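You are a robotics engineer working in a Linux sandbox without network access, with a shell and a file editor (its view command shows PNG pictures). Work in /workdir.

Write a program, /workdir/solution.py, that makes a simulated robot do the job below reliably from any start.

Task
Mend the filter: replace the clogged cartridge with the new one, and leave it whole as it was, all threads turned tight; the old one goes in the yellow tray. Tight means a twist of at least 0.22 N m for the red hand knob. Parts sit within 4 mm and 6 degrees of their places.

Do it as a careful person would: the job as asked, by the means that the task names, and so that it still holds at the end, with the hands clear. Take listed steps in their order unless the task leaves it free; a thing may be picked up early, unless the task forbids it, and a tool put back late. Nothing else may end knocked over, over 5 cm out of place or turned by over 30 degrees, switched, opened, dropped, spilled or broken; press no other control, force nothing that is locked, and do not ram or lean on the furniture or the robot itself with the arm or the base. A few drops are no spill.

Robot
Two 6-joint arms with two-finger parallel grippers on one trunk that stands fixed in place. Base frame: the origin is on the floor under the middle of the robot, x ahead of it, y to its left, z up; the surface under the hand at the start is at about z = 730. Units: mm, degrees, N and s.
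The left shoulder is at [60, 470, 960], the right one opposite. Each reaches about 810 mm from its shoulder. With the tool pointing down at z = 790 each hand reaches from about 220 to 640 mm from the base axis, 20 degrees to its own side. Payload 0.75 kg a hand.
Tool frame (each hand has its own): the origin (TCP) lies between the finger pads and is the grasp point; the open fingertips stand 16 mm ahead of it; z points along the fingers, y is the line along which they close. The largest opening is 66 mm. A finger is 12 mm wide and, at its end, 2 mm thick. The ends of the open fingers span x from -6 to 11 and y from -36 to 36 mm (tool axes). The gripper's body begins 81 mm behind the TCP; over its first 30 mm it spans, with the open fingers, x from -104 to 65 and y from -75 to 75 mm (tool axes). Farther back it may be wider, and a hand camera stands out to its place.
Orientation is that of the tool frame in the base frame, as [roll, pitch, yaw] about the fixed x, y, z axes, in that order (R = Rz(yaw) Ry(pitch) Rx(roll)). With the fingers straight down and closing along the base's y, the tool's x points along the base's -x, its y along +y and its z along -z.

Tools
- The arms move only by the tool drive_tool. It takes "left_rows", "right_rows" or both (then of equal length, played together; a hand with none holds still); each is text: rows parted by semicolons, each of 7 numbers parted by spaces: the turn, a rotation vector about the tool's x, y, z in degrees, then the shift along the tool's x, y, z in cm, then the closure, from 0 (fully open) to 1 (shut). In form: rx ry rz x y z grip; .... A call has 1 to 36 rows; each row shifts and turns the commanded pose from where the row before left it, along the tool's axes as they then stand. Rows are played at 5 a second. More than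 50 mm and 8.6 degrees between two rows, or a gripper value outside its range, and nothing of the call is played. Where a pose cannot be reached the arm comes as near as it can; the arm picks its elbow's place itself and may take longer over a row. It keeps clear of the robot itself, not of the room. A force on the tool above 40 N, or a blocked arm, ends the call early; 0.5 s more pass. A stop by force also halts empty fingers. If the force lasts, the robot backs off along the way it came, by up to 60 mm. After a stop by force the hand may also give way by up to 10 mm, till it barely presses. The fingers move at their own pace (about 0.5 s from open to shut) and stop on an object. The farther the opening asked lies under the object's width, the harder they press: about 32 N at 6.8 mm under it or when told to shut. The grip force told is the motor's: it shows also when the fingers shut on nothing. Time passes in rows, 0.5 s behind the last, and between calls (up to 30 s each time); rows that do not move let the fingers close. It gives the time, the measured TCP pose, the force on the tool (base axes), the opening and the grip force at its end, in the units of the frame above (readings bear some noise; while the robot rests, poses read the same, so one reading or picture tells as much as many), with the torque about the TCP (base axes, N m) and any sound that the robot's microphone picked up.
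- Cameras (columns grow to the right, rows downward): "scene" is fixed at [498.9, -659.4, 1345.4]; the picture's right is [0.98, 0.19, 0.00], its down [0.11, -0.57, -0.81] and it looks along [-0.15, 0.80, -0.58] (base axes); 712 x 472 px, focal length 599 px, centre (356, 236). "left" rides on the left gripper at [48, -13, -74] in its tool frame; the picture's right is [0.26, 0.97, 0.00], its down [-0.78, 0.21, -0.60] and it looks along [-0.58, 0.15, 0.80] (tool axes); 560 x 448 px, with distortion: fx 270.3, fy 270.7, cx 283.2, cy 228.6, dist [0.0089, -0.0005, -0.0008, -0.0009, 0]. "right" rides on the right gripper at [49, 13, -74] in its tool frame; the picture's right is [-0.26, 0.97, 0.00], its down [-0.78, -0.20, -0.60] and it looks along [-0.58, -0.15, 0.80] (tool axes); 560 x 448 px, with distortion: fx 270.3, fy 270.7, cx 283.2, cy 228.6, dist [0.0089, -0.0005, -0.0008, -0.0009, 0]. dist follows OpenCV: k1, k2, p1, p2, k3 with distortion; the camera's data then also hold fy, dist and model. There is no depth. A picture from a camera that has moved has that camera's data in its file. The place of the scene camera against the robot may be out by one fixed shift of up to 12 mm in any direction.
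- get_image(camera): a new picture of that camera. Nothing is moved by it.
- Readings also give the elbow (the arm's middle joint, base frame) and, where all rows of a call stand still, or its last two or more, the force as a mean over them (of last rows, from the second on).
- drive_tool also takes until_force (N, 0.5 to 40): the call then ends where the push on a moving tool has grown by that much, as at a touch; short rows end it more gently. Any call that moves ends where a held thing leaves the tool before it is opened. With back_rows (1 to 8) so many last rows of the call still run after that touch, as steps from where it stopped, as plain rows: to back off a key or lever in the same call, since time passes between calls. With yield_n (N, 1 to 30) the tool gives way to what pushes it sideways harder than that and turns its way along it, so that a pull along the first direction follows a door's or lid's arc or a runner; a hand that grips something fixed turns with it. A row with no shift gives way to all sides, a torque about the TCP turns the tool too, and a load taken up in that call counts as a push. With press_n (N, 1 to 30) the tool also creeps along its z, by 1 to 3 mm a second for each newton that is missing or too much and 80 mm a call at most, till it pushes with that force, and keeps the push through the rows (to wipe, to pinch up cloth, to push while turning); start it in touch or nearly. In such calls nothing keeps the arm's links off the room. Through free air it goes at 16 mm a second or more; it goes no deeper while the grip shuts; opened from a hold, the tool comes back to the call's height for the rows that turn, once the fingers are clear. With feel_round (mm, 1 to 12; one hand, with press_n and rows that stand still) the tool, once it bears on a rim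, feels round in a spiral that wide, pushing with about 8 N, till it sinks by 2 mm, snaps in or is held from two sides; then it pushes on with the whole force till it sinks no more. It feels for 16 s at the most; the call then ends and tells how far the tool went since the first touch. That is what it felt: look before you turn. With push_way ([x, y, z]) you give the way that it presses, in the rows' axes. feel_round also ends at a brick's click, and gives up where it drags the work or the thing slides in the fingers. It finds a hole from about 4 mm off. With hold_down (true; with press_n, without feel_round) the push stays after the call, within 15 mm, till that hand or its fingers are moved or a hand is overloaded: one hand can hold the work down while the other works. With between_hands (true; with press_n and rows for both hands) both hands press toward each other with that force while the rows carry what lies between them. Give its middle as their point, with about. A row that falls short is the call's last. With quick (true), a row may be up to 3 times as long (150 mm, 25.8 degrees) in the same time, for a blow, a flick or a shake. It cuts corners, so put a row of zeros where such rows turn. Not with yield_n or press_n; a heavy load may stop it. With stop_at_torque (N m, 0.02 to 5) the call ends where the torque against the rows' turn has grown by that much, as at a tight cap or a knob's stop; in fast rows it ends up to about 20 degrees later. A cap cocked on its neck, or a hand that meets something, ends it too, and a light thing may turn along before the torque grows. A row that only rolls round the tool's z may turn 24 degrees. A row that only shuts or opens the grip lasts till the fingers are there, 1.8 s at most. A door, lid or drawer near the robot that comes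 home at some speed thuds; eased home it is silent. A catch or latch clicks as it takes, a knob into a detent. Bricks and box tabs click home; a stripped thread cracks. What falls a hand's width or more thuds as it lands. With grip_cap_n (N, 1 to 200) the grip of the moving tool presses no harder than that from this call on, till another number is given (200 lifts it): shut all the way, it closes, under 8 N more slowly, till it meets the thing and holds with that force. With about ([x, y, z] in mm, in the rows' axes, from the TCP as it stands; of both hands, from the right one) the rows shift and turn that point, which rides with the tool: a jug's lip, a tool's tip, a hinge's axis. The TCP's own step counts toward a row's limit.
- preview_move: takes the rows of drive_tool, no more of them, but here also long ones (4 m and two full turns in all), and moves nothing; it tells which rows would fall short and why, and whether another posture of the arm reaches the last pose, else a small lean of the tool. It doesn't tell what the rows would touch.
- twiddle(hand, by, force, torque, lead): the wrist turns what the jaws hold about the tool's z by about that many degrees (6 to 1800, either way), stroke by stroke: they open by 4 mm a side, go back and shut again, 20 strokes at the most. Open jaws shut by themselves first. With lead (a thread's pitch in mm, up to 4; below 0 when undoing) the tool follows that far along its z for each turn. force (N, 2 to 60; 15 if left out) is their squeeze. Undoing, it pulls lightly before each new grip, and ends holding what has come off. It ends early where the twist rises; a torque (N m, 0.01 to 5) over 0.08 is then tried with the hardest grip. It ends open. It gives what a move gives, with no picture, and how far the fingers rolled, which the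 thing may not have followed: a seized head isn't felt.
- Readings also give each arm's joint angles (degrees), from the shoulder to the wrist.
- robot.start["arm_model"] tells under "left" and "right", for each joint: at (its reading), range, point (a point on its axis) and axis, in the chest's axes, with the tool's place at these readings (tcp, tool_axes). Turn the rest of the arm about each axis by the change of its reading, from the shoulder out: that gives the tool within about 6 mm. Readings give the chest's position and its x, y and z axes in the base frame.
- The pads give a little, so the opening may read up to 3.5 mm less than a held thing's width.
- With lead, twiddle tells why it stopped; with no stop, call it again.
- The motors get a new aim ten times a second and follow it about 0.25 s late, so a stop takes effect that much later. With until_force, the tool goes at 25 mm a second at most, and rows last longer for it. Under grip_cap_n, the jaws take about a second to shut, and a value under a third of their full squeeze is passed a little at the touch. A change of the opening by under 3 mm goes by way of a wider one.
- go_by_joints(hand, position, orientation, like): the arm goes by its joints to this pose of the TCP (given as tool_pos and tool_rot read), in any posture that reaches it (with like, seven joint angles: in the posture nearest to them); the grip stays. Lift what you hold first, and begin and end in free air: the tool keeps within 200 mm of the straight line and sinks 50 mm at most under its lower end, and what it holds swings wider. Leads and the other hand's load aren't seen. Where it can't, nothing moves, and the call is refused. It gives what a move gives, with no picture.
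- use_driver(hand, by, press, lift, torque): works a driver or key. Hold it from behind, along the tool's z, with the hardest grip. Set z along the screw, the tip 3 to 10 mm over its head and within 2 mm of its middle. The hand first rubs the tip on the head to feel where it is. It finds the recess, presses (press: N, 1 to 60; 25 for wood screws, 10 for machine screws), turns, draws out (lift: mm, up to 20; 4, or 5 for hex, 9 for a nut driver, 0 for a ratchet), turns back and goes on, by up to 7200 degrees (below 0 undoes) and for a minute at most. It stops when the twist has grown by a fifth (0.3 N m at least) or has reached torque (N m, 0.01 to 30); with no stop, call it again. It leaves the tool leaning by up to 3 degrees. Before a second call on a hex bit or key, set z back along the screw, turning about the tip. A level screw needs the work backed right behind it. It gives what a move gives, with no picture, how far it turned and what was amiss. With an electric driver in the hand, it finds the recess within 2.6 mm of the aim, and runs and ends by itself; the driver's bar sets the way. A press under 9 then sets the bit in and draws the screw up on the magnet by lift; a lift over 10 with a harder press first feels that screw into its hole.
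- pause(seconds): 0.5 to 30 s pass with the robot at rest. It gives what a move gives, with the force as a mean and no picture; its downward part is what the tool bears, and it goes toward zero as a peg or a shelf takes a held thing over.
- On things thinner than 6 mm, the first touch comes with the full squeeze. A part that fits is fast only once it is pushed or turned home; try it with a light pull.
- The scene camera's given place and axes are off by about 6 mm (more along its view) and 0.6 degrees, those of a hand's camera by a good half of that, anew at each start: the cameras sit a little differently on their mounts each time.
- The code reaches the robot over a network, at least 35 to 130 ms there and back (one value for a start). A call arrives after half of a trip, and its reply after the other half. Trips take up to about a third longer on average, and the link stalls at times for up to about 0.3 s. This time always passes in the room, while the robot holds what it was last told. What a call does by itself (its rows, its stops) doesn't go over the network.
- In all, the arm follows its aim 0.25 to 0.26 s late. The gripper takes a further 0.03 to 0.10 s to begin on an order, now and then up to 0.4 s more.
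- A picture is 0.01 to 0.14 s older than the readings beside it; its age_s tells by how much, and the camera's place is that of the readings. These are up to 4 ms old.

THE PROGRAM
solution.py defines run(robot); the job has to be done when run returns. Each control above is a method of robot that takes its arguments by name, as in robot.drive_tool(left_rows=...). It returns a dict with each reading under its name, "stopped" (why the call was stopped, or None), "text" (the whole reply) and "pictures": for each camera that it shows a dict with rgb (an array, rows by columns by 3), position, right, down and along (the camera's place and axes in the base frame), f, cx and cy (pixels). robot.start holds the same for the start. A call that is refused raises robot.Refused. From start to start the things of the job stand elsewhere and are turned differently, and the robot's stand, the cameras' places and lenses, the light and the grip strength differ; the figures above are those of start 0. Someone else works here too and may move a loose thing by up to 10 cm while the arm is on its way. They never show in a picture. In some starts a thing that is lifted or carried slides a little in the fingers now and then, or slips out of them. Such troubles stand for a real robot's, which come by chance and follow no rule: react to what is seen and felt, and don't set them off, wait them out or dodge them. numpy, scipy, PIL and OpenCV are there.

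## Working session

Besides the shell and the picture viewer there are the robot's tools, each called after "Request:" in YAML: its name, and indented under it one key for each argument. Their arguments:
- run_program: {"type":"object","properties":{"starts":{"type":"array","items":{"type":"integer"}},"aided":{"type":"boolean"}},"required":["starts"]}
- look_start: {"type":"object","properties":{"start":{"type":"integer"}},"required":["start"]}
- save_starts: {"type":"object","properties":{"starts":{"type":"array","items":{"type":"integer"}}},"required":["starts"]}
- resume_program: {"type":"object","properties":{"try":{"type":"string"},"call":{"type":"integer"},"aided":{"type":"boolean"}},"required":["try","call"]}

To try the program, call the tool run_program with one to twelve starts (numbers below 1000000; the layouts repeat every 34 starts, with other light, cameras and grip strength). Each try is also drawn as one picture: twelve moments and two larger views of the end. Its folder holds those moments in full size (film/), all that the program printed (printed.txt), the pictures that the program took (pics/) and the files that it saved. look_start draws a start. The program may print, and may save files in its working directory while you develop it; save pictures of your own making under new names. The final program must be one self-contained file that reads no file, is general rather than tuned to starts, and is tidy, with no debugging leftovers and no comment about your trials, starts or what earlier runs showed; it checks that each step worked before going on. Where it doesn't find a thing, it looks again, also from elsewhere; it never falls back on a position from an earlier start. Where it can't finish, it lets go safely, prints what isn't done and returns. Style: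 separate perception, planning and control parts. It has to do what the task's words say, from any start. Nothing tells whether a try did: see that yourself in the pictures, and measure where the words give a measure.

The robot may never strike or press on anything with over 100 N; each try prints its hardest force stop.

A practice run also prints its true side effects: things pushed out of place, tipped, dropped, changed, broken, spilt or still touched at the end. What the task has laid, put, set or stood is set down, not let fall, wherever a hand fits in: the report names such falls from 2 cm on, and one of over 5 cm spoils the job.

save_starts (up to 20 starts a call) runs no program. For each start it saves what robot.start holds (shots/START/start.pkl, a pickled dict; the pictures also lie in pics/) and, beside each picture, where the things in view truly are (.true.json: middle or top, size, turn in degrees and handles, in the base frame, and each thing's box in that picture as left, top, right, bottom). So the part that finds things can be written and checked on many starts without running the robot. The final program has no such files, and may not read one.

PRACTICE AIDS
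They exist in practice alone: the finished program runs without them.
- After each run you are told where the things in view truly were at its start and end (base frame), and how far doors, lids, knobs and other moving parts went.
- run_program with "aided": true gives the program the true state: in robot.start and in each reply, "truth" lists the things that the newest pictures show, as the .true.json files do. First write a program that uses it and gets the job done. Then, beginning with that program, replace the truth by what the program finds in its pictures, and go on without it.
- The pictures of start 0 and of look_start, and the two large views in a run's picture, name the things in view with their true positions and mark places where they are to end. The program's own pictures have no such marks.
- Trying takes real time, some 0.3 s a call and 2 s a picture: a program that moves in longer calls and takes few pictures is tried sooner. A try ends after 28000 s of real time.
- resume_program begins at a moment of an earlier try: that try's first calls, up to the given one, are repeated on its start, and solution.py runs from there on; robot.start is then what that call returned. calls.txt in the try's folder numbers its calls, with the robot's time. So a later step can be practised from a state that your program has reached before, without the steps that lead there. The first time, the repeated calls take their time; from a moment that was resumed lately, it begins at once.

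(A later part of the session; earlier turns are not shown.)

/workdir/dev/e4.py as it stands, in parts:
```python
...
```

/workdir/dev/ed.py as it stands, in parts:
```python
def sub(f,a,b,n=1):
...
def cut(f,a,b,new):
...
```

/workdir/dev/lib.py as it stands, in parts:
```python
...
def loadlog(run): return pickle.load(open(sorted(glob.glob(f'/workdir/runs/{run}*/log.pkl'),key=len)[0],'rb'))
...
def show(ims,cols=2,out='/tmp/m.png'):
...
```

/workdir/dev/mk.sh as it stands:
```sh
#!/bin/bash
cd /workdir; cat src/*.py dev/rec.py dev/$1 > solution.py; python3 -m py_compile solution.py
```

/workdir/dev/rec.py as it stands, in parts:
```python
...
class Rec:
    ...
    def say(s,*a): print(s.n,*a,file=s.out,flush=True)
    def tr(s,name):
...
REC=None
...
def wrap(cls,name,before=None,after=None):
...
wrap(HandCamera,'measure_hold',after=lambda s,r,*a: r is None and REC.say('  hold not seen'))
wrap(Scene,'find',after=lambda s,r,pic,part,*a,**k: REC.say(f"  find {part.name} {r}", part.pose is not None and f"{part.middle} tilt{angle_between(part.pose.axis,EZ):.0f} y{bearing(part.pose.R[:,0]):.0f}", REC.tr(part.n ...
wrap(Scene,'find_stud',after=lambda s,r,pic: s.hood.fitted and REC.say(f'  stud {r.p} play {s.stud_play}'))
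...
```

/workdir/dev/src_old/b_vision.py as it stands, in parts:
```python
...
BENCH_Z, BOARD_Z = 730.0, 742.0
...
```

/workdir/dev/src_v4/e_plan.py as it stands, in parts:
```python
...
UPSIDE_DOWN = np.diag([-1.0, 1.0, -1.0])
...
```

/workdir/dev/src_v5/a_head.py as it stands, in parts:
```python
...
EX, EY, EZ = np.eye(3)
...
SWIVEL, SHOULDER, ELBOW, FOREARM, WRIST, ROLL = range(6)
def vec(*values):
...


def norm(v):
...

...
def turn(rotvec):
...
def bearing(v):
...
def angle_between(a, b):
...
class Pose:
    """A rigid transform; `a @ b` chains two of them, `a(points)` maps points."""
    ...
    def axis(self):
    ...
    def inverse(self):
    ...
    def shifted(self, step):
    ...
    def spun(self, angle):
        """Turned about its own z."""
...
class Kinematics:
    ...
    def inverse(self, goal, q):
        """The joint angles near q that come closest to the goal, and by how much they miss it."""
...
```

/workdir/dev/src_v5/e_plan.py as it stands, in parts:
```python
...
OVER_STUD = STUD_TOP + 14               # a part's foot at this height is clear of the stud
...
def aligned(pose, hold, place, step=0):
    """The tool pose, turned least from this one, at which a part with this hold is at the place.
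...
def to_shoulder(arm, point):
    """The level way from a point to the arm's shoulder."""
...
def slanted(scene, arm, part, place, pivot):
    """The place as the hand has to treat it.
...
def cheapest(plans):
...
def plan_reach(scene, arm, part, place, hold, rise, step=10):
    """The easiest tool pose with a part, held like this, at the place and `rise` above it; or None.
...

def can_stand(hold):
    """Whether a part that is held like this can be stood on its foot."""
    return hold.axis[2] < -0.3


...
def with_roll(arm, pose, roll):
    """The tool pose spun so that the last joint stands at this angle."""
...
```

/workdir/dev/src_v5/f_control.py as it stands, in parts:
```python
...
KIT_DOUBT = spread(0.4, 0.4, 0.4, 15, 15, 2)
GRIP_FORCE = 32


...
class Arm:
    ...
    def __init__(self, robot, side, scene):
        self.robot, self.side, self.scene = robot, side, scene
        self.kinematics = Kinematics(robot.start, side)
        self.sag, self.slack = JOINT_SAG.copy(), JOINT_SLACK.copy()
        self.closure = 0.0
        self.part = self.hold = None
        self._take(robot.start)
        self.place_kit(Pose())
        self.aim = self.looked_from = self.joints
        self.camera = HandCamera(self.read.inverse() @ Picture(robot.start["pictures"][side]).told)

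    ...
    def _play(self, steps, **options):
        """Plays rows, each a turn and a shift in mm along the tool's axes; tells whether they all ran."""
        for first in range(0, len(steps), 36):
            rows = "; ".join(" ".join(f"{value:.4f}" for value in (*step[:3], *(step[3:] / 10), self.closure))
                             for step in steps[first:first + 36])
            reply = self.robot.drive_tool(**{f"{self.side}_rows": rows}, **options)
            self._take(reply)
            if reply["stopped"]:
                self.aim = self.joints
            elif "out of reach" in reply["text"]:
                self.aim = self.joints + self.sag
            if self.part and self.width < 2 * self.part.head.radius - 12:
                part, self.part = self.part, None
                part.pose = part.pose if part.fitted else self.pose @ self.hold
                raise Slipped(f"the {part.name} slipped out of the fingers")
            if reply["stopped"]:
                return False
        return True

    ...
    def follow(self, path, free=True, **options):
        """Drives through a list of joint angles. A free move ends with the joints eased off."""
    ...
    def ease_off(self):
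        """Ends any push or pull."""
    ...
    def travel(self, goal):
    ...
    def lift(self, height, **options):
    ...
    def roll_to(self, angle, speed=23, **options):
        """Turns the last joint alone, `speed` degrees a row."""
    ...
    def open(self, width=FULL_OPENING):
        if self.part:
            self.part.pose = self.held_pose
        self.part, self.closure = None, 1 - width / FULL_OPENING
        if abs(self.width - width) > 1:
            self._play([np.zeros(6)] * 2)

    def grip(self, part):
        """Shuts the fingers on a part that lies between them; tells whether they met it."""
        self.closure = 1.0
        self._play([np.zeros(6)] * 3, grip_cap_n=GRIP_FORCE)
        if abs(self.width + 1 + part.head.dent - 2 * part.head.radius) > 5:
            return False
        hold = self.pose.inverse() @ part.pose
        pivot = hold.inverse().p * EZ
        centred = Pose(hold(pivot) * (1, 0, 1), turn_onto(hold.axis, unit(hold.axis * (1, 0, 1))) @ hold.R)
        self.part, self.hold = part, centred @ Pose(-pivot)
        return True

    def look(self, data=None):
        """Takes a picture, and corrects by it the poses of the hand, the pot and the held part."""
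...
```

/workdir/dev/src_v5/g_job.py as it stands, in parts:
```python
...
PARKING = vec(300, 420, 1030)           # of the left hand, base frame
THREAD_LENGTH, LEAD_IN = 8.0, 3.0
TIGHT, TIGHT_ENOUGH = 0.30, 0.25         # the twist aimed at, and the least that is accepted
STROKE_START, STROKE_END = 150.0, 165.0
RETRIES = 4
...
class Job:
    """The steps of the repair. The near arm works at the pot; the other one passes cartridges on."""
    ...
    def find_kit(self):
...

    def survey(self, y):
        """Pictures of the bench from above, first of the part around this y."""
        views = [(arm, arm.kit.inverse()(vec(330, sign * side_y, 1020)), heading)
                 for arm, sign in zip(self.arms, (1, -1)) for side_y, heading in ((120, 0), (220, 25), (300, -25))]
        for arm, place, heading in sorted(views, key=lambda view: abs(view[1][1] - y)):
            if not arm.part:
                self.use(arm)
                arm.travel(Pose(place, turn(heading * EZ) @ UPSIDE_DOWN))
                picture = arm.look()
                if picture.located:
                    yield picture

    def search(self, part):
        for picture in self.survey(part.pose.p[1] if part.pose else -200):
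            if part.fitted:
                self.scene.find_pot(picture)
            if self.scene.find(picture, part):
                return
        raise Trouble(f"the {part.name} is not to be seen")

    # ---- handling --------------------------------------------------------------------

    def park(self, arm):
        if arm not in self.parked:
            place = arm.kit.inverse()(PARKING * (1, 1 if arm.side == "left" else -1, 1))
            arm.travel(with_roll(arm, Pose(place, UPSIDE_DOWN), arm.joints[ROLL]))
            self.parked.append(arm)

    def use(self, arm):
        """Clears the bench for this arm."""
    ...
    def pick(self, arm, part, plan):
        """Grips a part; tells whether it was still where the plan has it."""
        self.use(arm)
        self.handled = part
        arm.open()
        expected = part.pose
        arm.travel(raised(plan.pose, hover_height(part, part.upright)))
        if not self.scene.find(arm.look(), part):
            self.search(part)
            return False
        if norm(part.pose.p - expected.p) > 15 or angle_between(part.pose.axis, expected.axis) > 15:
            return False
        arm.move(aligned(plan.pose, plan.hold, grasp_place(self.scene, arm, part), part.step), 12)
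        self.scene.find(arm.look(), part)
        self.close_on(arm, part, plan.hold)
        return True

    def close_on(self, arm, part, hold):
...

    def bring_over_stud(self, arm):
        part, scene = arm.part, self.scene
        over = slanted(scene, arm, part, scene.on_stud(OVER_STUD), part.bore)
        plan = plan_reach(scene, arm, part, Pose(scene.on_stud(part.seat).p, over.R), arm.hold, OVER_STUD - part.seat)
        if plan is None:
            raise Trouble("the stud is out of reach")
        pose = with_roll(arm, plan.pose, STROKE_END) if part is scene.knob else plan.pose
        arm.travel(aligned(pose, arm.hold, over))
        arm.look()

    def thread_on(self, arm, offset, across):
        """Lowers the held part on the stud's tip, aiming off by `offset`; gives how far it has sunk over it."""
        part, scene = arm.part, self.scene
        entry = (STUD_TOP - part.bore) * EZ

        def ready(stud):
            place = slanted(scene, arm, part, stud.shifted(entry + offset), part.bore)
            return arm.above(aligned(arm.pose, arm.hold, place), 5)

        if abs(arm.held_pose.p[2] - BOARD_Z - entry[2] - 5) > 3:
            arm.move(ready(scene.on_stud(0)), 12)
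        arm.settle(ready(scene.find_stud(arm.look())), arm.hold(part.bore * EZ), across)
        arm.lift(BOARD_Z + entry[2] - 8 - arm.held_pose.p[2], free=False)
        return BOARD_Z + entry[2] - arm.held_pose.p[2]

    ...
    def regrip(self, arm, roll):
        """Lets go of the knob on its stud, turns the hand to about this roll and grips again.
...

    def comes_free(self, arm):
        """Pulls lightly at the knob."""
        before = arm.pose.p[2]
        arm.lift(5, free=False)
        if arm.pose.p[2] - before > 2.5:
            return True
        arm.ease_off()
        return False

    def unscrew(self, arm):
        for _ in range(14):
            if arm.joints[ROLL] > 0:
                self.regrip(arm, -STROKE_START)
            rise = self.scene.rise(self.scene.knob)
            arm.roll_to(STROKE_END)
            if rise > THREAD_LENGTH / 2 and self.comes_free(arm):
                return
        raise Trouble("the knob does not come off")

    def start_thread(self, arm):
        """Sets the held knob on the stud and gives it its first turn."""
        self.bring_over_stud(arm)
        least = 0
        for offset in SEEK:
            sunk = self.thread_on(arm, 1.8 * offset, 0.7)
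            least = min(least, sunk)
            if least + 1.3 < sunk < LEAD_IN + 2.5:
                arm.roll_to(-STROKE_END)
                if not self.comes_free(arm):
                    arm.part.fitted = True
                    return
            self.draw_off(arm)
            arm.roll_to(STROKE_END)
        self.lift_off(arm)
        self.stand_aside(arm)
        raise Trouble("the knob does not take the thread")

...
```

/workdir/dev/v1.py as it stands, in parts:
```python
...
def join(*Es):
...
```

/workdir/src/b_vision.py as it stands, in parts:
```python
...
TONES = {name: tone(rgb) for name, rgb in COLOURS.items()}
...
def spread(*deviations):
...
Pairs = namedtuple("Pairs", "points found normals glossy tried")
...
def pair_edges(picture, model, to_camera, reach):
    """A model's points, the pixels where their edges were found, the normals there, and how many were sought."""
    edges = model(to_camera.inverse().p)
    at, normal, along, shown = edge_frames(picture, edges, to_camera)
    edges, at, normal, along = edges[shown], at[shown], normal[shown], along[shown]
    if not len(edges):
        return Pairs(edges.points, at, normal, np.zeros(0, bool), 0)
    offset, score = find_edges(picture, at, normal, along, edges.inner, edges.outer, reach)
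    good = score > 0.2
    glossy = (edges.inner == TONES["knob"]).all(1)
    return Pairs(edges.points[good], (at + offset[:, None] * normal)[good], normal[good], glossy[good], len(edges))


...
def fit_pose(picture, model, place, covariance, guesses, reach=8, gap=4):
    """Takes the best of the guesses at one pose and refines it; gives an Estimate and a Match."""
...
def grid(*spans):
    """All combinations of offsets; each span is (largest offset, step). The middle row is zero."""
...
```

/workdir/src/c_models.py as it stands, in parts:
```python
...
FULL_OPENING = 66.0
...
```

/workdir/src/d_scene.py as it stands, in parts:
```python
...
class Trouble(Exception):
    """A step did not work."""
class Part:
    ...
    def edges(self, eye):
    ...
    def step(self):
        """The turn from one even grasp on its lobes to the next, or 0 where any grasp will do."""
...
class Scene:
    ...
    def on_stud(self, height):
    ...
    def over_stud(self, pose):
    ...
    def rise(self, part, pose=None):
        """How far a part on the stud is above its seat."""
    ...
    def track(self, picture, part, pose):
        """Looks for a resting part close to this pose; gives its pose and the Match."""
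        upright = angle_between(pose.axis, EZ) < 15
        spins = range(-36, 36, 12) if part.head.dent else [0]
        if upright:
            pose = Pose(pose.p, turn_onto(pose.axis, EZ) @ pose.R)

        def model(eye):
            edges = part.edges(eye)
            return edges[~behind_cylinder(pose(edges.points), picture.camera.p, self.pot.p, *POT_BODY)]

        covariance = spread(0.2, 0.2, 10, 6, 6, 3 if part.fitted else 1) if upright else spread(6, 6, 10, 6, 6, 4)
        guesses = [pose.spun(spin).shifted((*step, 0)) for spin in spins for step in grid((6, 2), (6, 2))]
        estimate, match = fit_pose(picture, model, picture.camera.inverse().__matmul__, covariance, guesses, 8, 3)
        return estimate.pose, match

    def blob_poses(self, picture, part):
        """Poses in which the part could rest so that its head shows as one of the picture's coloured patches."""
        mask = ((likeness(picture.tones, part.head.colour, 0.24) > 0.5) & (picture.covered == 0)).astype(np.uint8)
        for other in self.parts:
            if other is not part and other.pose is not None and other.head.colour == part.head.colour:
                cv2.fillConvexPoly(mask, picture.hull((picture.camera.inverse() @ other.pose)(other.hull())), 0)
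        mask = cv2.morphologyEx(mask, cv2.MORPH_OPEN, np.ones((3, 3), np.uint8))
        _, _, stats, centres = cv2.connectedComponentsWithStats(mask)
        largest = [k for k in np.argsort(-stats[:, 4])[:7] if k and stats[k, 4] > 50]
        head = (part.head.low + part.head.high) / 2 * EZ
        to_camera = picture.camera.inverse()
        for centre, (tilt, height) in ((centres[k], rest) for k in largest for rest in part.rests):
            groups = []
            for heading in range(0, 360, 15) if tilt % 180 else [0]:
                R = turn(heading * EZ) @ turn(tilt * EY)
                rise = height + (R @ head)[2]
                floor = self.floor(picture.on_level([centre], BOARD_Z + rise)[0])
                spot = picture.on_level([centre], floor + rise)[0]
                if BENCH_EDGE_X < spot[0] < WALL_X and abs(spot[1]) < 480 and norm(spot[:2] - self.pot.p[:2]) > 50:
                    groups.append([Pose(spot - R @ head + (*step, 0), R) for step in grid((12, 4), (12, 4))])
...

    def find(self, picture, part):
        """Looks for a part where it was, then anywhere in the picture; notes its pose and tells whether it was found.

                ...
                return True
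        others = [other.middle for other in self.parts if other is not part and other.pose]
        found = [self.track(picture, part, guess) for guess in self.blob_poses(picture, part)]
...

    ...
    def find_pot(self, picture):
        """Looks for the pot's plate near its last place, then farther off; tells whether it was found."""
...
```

View /tmp/m.png

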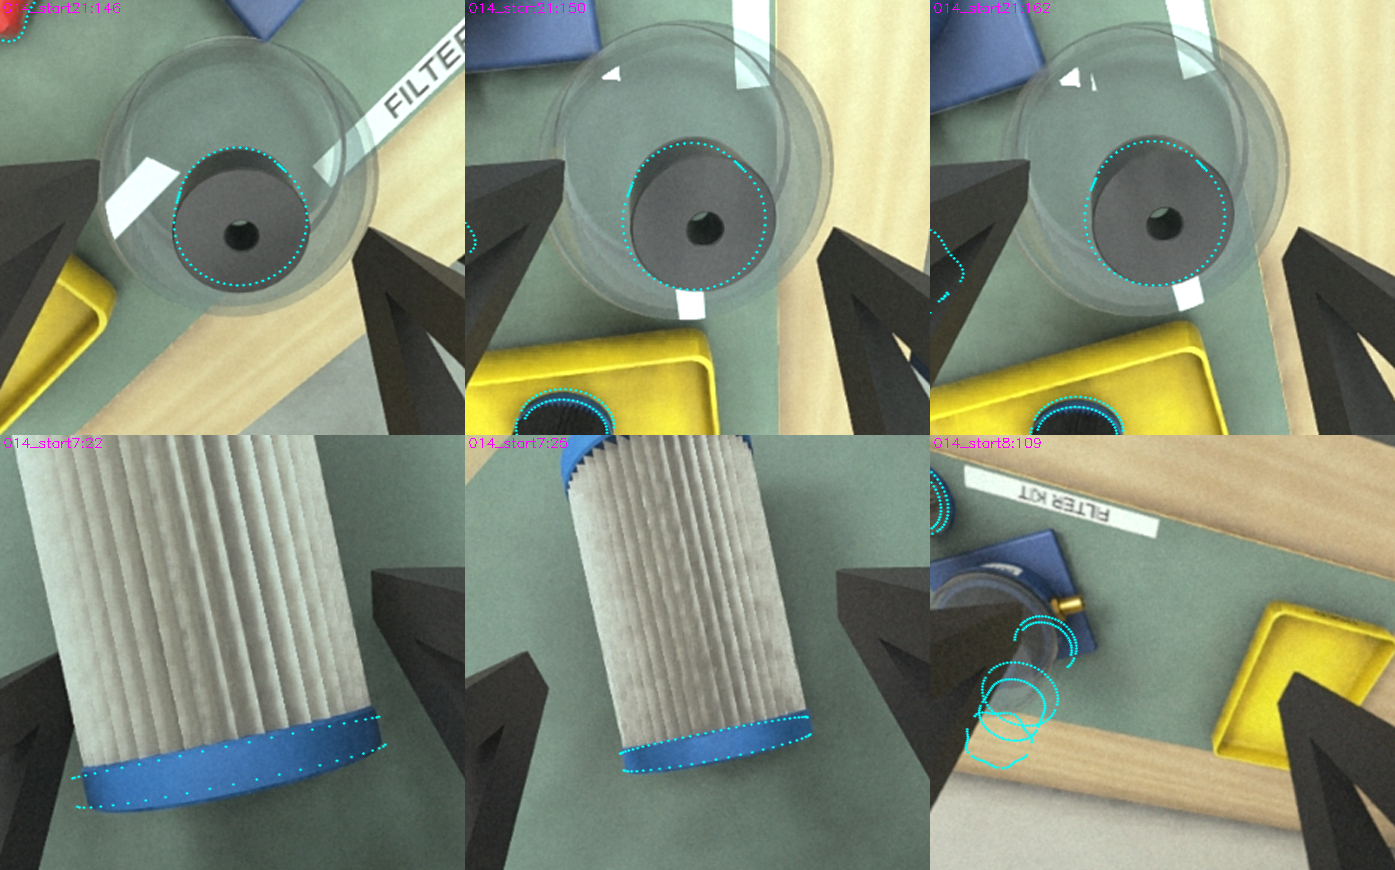

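```bash
cd /workdir && export OMP_NUM_THREADS=1 OPENBLAS_NUM_THREADS=1 && python3 - <<'EOF'
exec(open('/workdir/dev/ed.py').read())
# vision: seam points are a bonus
sub('src/b_vision.py','''    """A model's points, the pixels where their edges were found, the normals there, and how many were sought."""''',
'''    """A model's points, the pixels where their edges were found, the normals there, and how many should show."""''')
sub('src/b_vision.py','''    glossy = (edges.inner == TONES["knob"]).all(1)
    return Pairs(edges.points[good], (at + offset[:, None] * normal)[good], normal[good], glossy[good], len(edges))''',
'''    glossy, ragged = ((edges.inner == TONES[colour]).all(1) for colour in ("knob", "paper"))
    return Pairs(edges.points[good], (at + offset[:, None] * normal)[good], normal[good], glossy[good], (~ragged).sum())''')
# scene: tolerant tracking, follow / find
cut('src/d_scene.py','''        covariance = spread(0.2, 0.2, 10, 6, 6, 3 if part.fitted else 1)''','''    def blob_poses''',
'''        covariances = [spread(0.2, 0.2, 10, 6, 6, 3 if part.fitted else 1)] * upright + [spread(6, 6, 10, 6, 6, 4)]
        guesses = [pose.spun(spin).shifted((*step, 0)) for spin in spins for step in grid((6, 2), (6, 2))]
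        best = None
        for covariance in covariances:
            estimate, match = fit_pose(picture, model, picture.camera.inverse().__matmul__, covariance, guesses, 8, 3)
            if best is None or match.share > best[1].share + 0.15:
                best = estimate.pose, match
            if match.share > 0.72:
                break
        return best

''')
cut('src/d_scene.py','''    def find(self, picture, part):''','''        others = [other.middle''',
'''    def follow(self, picture, part, guesses=()):
        """Looks for a part at the guesses and where it was; notes its pose and tells whether it was found."""
        for guess in filter(None, [*guesses, part.pose]):
            pose, match = self.track(picture, part, guess)
            if match.count >= 22 and match.share > 0.55:
                part.pose, part.fitted = pose, self.over_stud(pose)
                return True
        return False

    def find(self, picture, part):
        """Like follow, but also looks on the stud and then anywhere in the picture.

        Of a toppled part with two like ends, the foot is taken to be the end nearer to where it fell from.
        """
        if self.follow(picture, part):
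            return True
        if part.pose and self.over_stud(part.pose):
            self.find_pot(picture)
            if self.follow(picture, part, [self.on_stud(part.seat), self.on_stud(part.seat + 7)]):
                return True
''')
# planning: views
sub('src/e_plan.py','''def can_stand(hold):''','''def plan_view(scene, arm, target):
    """A tool pose from which the camera sees a point and its surroundings clear of the fingers, or None."""
    sight = arm.camera.mount(vec(0, -70, 310))
    return cheapest(plan_reach(scene, arm, None, Pose(target), Pose(sight, UPSIDE_DOWN @ turn(lean * EY)), 0, 30)
                    for lean in (-25, -10))


def can_stand(hold):''')
# control
sub('src/f_control.py','''            if self.part and self.width < 2 * self.part.head.radius - 12:''','''            if self.part and (self.width < self.opening + 3 or "left the tool" in reply["text"]):''')
sub('src/f_control.py','''        self.closure = 0.0
''','''        self.opening = FULL_OPENING
''')
sub('src/f_control.py','''        for first in range(0, len(steps), 36):
            rows = "; ".join(" ".join(f"{value:.4f}" for value in (*step[:3], *(step[3:] / 10), self.closure))''',
'''        closure = 1 - self.opening / FULL_OPENING
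        for first in range(0, len(steps), 36):
            rows = "; ".join(" ".join(f"{value:.4f}" for value in (*step[:3], *(step[3:] / 10), closure))''')
sub('src/f_control.py','self.part, self.closure = None, 1 - width / FULL_OPENING','self.part, self.opening = None, width')
sub('src/f_control.py','''        self.closure = 1.0
        self._play([np.zeros(6)] * 3, grip_cap_n=GRIP_FORCE)
        if abs(self.width + 1 + part.head.dent - 2 * part.head.radius) > 5:''','''        width = 2 * part.head.radius - part.head.dent - 1
        self.opening = width - SQUEEZE
        self._play([np.zeros(6)] * 3, grip_cap_n=GRIP_FORCE)
        if abs(self.width - width) > 5:''')
sub('src/f_control.py','''GRIP_FORCE = 32
''','''GRIP_FORCE, SQUEEZE = 32, 11            # the full force needs an opening this far under a part's width
''')
# job
cut('src/g_job.py','''    def survey(self, y):''','''    # ---- handling''','''    def survey(self, first):
        """Pictures of the bench from above, beginning with those around a point."""
        targets = sorted(SURVEY, key=lambda target: norm(target - first))
        arms = sorted(self.arms, key=lambda arm: norm(to_shoulder(arm, first)) + 150 * (arm in self.parked))
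        for group in ([first, *targets[:2]], targets[2:]):
            for arm, target in ((arm, target) for arm in arms for target in group if not arm.part):
                plan = plan_view(self.scene, arm, target)
                if plan:
                    self.use(arm)
                    arm.travel(plan.pose)
                    picture = arm.look()
                    if picture.located:
                        yield picture

    def search(self, part):
        first = part.pose.p * (1, 1, 0) + (part.pose.p[2] if part.fitted else BOARD_Z) * EZ if part.pose else SURVEY[0]
        if not any(self.scene.find(picture, part) for picture in self.survey(first)):
            raise Trouble(f"the {part.name} is not to be seen")

''')
sub('src/g_job.py','''SEEK = ''','''SURVEY = [vec(x, y, BOARD_Z) for y in (-220, -380, -60, 100, 260, 400) for x in (-80, 110)]
SEEK = ''')
sub('src/g_job.py','''        self.scene.find(arm.look(), part)
        self.close_on(arm, part, plan.hold)''','''        self.scene.follow(arm.look(), part)
        self.close_on(arm, part, plan.hold)''')
cut('src/g_job.py','''    def bring_over_stud(self, arm):''','''    def thread_on''','''    def bring_over_stud(self, arm):
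        part, scene = arm.part, self.scene
        for _ in range(3):
            over = slanted(scene, arm, part, scene.on_stud(OVER_STUD), part.bore)
            plan = plan_reach(scene, arm, part, Pose(scene.on_stud(part.seat).p, over.R), arm.hold, OVER_STUD - part.seat)
            if plan is None:
                raise Trouble("the stud is out of reach")
            pose = with_roll(arm, plan.pose, STROKE_END) if part is scene.knob else plan.pose
            arm.travel(aligned(pose, arm.hold, over))
            scene.find_pot(arm.look())
            if norm(scene.on_stud(OVER_STUD).p - over.p) < 10:
                return
        raise Trouble("the pot does not stay in its place")

''')
cut('src/g_job.py','''    def comes_free(self, arm):''','''    def start_thread''','''    def comes_free(self, arm):
        """Pulls lightly at the knob."""
        before = self.scene.rise(arm.part, arm.held_pose)
        arm.lift(PULL, free=False)
        if self.scene.rise(arm.part, arm.held_pose) > min(before, THREAD_LENGTH) + PULL / 3:
            return True
        arm.ease_off()
        return False

    def unscrew(self, arm):
        knob = self.scene.knob
        for _ in range(14):
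            if arm.joints[ROLL] > 0:
                self.regrip(arm, -STROKE_START)
            arm.roll_to(STROKE_END)
            if self.scene.rise(knob, arm.held_pose) > THREAD_LENGTH - 3 and self.comes_free(arm):
                return
        raise Trouble("the knob does not come off")

''')
sub('src/g_job.py','''THREAD_LENGTH, LEAD_IN = 8.0, 3.0
''','''THREAD_LENGTH, LEAD_IN = 8.0, 3.0
PULL = 15.0                             # a lift that pulls with about as many N at what stays put
''')
sub('src/g_job.py','''                break
        arm.ease_off()
        means''','''                break
        means''')
sub('dev/rec.py',"wrap(Scene,'find',after=","wrap(Scene,'follow',after=lambda s,r,pic,part,*a,**k: REC.say(f\"  follow {part.name} {r}\", r and f\"{part.middle} tilt{angle_between(part.pose.axis,EZ):.0f}\", REC.tr(part.name)))\nwrap(Scene,'find',after=lambda s,r,pic,part,*a,**k: None if REC.quiet else REC.say(f\"  find {part.name} {r}\", part.pose is not None and f\"{part.middle} tilt{angle_between(part.pose.axis,EZ):.0f} y{bearing(part.pose.R[:,0]):.0f}\", REC.tr(part.name)))\nwrap(Scene,'follow',after=lambda s,r,*a,**k: setattr(REC,'quiet',r))\n0 and wrap(Scene,'find',after=")
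EOF
python3 dev/ev.py 014; python3 dev/ev2.py 014 | cut -c1-170
cat > dev/t_view.py <<'EOF'
exec(open('/workdir/dev/lib.py').read())
import time
class R: pass
for s in (9,0,21):
    st=loadlog(f'014_start{s}')[0][0][2]; r=R(); r.start=st; j=Job(r); j.search=lambda p:None; j.find_kit()
    for arm in j.arms:
        t=time.time(); out=[]
        for tg in SURVEY+[vec(0,0,873)]:
            pl=plan_view(j.scene,arm,tg)
            out.append('-' if pl is None else f"{tg[:2].astype(int)}>{pl.pose.p.astype(int)} {(pl.pose@arm.camera.mount).axis[2]:.1f}")
        print(s,arm.side,'%.1fs'%(time.time()-t),*out)
EOF
python3 dev/t_view.py
```

```text
held hood            n19 lost0 xy med1.0 p90 2.2 max2.5 z-0.5+-0.6 tilt p90 1.4 lost: [] bad: []
held knob            n21 lost0 xy med1.3 p90 2.5 max2.9 z0.2+-0.7 tilt p90 0.9 lost: [] bad: []
held new cartridge   n28 lost0 xy med0.8 p90 1.2 max2.4 z-0.2+-0.5 tilt p90 2.3 lost: [] bad: []
held old cartridge   n8 lost0 xy med1.3 p90 1.7 max1.7 z-0.2+-0.8 tilt p90 1.0 lost: [] bad: []
rest hood            n24 lost0 xy med1.1 p90 1.4 max3.6 z0.0+-0.4 tilt p90 0.0 lost: [] bad: []
rest knob            n18 lost0 xy med0.8 p90 1.1 max1.5 z-0.1+-0.3 tilt p90 0.0 lost: [] bad: []
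rest new cartridge   n24 lost0 xy med1.2 p90 1.8 max3.1 z-0.1+-0.9 tilt p90 0.0 lost: [] bad: []
rest old cartridge   n12 lost0 xy med0.9 p90 1.3 max1.7 z-0.1+-0.5 tilt p90 0.0 lost: [] bad: []
stud hood            n19 lost0 xy med0.7 p90 1.3 max1.5 z0.3+-0.6 tilt p90 0.0 lost: [] bad: []
stud knob            n144 lost0 xy med1.0 p90 1.8 max2.7 z0.2+-0.6 tilt p90 0.0 lost: [] bad: []
stud new cartridge   n6 lost0 xy med0.9 p90 1.1 max1.1 z0.0+-0.2 tilt p90 0.0 lost: [] bad: []
stud old cartridge   n11 lost0 xy med0.7 p90 1.2 max1.3 z0.1+-0.2 tilt p90 0.0 lost: [] bad: []
('hood', 'false', False) 74 ['0.18/13@27:105', '0.17/9@27:105', '0.17/9@0:130', '0.16/8@27:107', '0.16/9@7:102', '0.15/6@7:110']
('hood', 'false', True) 12 ['0.21/10@21:162', '0.11/7@21:150', '0.10/7@21:164', '0.09/5@21:146', '0.07/5@21:154', '0.07/4@21:164']
('hood', 'true', False) 37 ['0.90/65@0:128', '0.90/65@2:154', '0.90/65@2:254', '0.90/65@4:90', '0.92/66@4:155', '0.93/67@0:202']
('hood', 'true', True) 6 ['0.82/59@21:164', '0.96/69@21:146', '0.96/69@21:158', '1.00/72@21:150', '1.00/72@21:154', '1.00/72@21:162']
('knob', 'false', False) 63 ['0.13/7@27:61', '0.12/6@0:43', '0.12/6@27:206', '0.11/5@9:22', '0.11/6@7:197', '0.10/6@2:258']
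('knob', 'true', False) 162 ['0.83/50@2:258', '0.85/51@2:140', '0.86/50@27:184', '0.87/52@2:256', '0.87/52@21:181', '0.87/52@27:103']
('new cartridge', 'false', False) 61 ['1.00/72@9:110', '0.50/30@27:131', '0.46/27@2:186', '0.26/10@7:40', '0.14/13@9:127', '0.12/6@27:143']
('new cartridge', 'false', True) 17 ['0.41/29@8:15', '0.35/21@7:4', '0.35/24@7:17', '0.31/30@7:29', '0.23/20@7:17', '0.23/16@7:20']
('new cartridge', 'true', False) 33 ['0.66/46@2:186', '0.73/63@9:110', '0.77/67@9:127', '0.78/47@27:17', '0.78/47@4:26', '0.80/59@2:180']
('new cartridge', 'true', True) 10 ['0.70/62@7:20', '0.73/66@4:16', '0.87/61@7:29', '0.90/64@8:3', '0.90/64@8:18', '0.91/63@7:17']
('old cartridge', 'false', False) 42 ['0.33/17@0:155', '0.14/6@21:73', '0.12/6@21:71', '0.12/9@0:165', '0.11/6@27:119', '0.11/4@7:114']
('old cartridge', 'true', False) 23 ['0.79/52@4:109', '0.81/42@27:119', '0.82/42@21:73', '0.84/42@2:158', '0.85/44@4:94', '0.85/61@4:107']
9 left 0.1s - - - - [-80 -60]>[-59 -33 968] -1.0 - [-80 100]>[-59 126 968] -1.0 [110 100]>[114 132 968] -1.0 [-80 260]>[-75 292 968] -1.0 [110 260]>[114 292 968] -1.0 [-80 400]>[-92 430 968] -1.0 [110 400]>[ 97 430 968] -1.0 [0 0]>[ -12   30 1099] -1.0
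9 right 0.1s [ -80 -220]>[ -75 -249  968] -1.0 [ 110 -220]>[ 114 -249  968] -1.0 [ -80 -380]>[ -90 -408  968] -1.0 [ 110 -380]>[  99 -408  968] -1.0 [-80 -60]>[-61 -83 968] -1.0 [110 -60]>[114 -89 968] -1.0 [-80 100]>[-90  71 968] -1.0 - - - - - [0 0]>[ -10  -28 1099] -1.0
0 left 0.1s - - - - - - [-80 100]>[-58 122 971] -1.0 - [-80 260]>[-72 290 971] -1.0 [110 260]>[ 87 281 971] -1.0 [-80 400]>[-72 430 971] -1.0 [110 400]>[100 429 971] -1.0 -
0 right 0.1s [ -80 -220]>[ -72 -247  969] -1.0 [ 110 -220]>[ 117 -247  969] -1.0 [ -80 -380]>[ -87 -407  969] -1.0 [ 110 -380]>[ 102 -407  969] -1.0 [-80 -60]>[-72 -87 969] -1.0 [110 -60]>[ 89 -79 969] -1.0 [-80 100]>[-60  79 969] -1.0 - - - - - [0 0]>[ -20  -19 1100] -1.0
21 left 0.1s - - - - [-80 -60]>[-59 -38 970] -1.0 - [-80 100]>[-73 128 970] -1.0 [110 100]>[116 128 970] -1.0 [-80 260]>[-88 288 970] -1.0 [110 260]>[101 288 970] -1.0 [-80 400]>[-88 428 970] -1.0 [110 400]>[101 428 970] -1.0 [0 0]>[ -21   20 1101] -1.0
21 right 0.1s [ -80 -220]>[ -55 -241  968] -1.0 [ 110 -220]>[  88 -244  968] -1.0 [ -80 -380]>[ -69 -410  968] -1.0 [ 110 -380]>[ 120 -410  968] -1.0 [-80 -60]>[-86 -92 968] -1.0 - - - - - - - -
```

```bash
cd /workdir && export OMP_NUM_THREADS=1 OPENBLAS_NUM_THREADS=1 && sed -i 's/for lean in (-25, -10))/for lean in (-20, 0, 20))/' src/e_plan.py && sed -i 's/match.count >= 22 and match.share > 0.55/match.count >= 22 and match.share > 0.6/' src/d_scene.py && python3 dev/t_view.py | cut -c1-420 | head -4; dev/mk.sh e4.py
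```

```text
9 left 0.2s [ -80 -220]>[-168 -107  920] -0.6 - - - [-80 -60]>[-168   52  920] -0.6 [110 -60]>[ 89  81 920] -0.6 [-80 100]>[-212  153  920] -0.6 [110 100]>[-22 153 920] -0.6 [-80 260]>[-212  313  920] -0.6 [110 260]>[-31 239 920] -0.6 [-80 400]>[-221  379  920] -0.6 [110 400]>[-31 379 920] -0.6 [0 0]>[-132   53 1051] -0.6
9 right 0.2s [ -80 -220]>[-213 -275  918] -0.6 [ 110 -220]>[ -23 -275  918] -0.6 [ -80 -380]>[-223 -361  918] -0.6 [ 110 -380]>[ -33 -361  918] -0.6 [-80 -60]>[-213 -115  918] -0.6 [110 -60]>[ -23 -115  918] -0.6 [-80 100]>[-168  -14  918] -0.6 [110 100]>[ 91 -43 918] -0.6 [-80 260]>[-168  145  918] -0.6 - - - [0 0]>[-133  -55 1049] -0.6
0 left 0.1s - - - - [-80 -60]>[-171   56  920] -0.6 - [-80 100]>[-171  216  920] -0.6 [110 100]>[-27 154 920] -0.6 [-80 260]>[-217  314  920] -0.6 [110 260]>[-27 314 920] -0.6 [-80 400]>[-217  454  920] -0.6 [110 400]>[-36 378 920] -0.6 [0 0]>[ -91  116 1051] -0.6
0 right 0.2s [ -80 -220]>[-216 -275  916] -0.6 [ 110 -220]>[ -36 -200  916] -0.6 [ -80 -380]>[-226 -360  916] -0.6 [ 110 -380]>[ -36 -360  916] -0.6 [-80 -60]>[-216 -115  916] -0.6 [110 -60]>[ -26 -115  916] -0.6 [-80 100]>[-170  -16  916] -0.6 [110 100]>[ 90 -46 916] -0.6 [-80 260]>[-170  143  916] -0.6 - - - [0 0]>[-136  -55 1047] -0.6
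```

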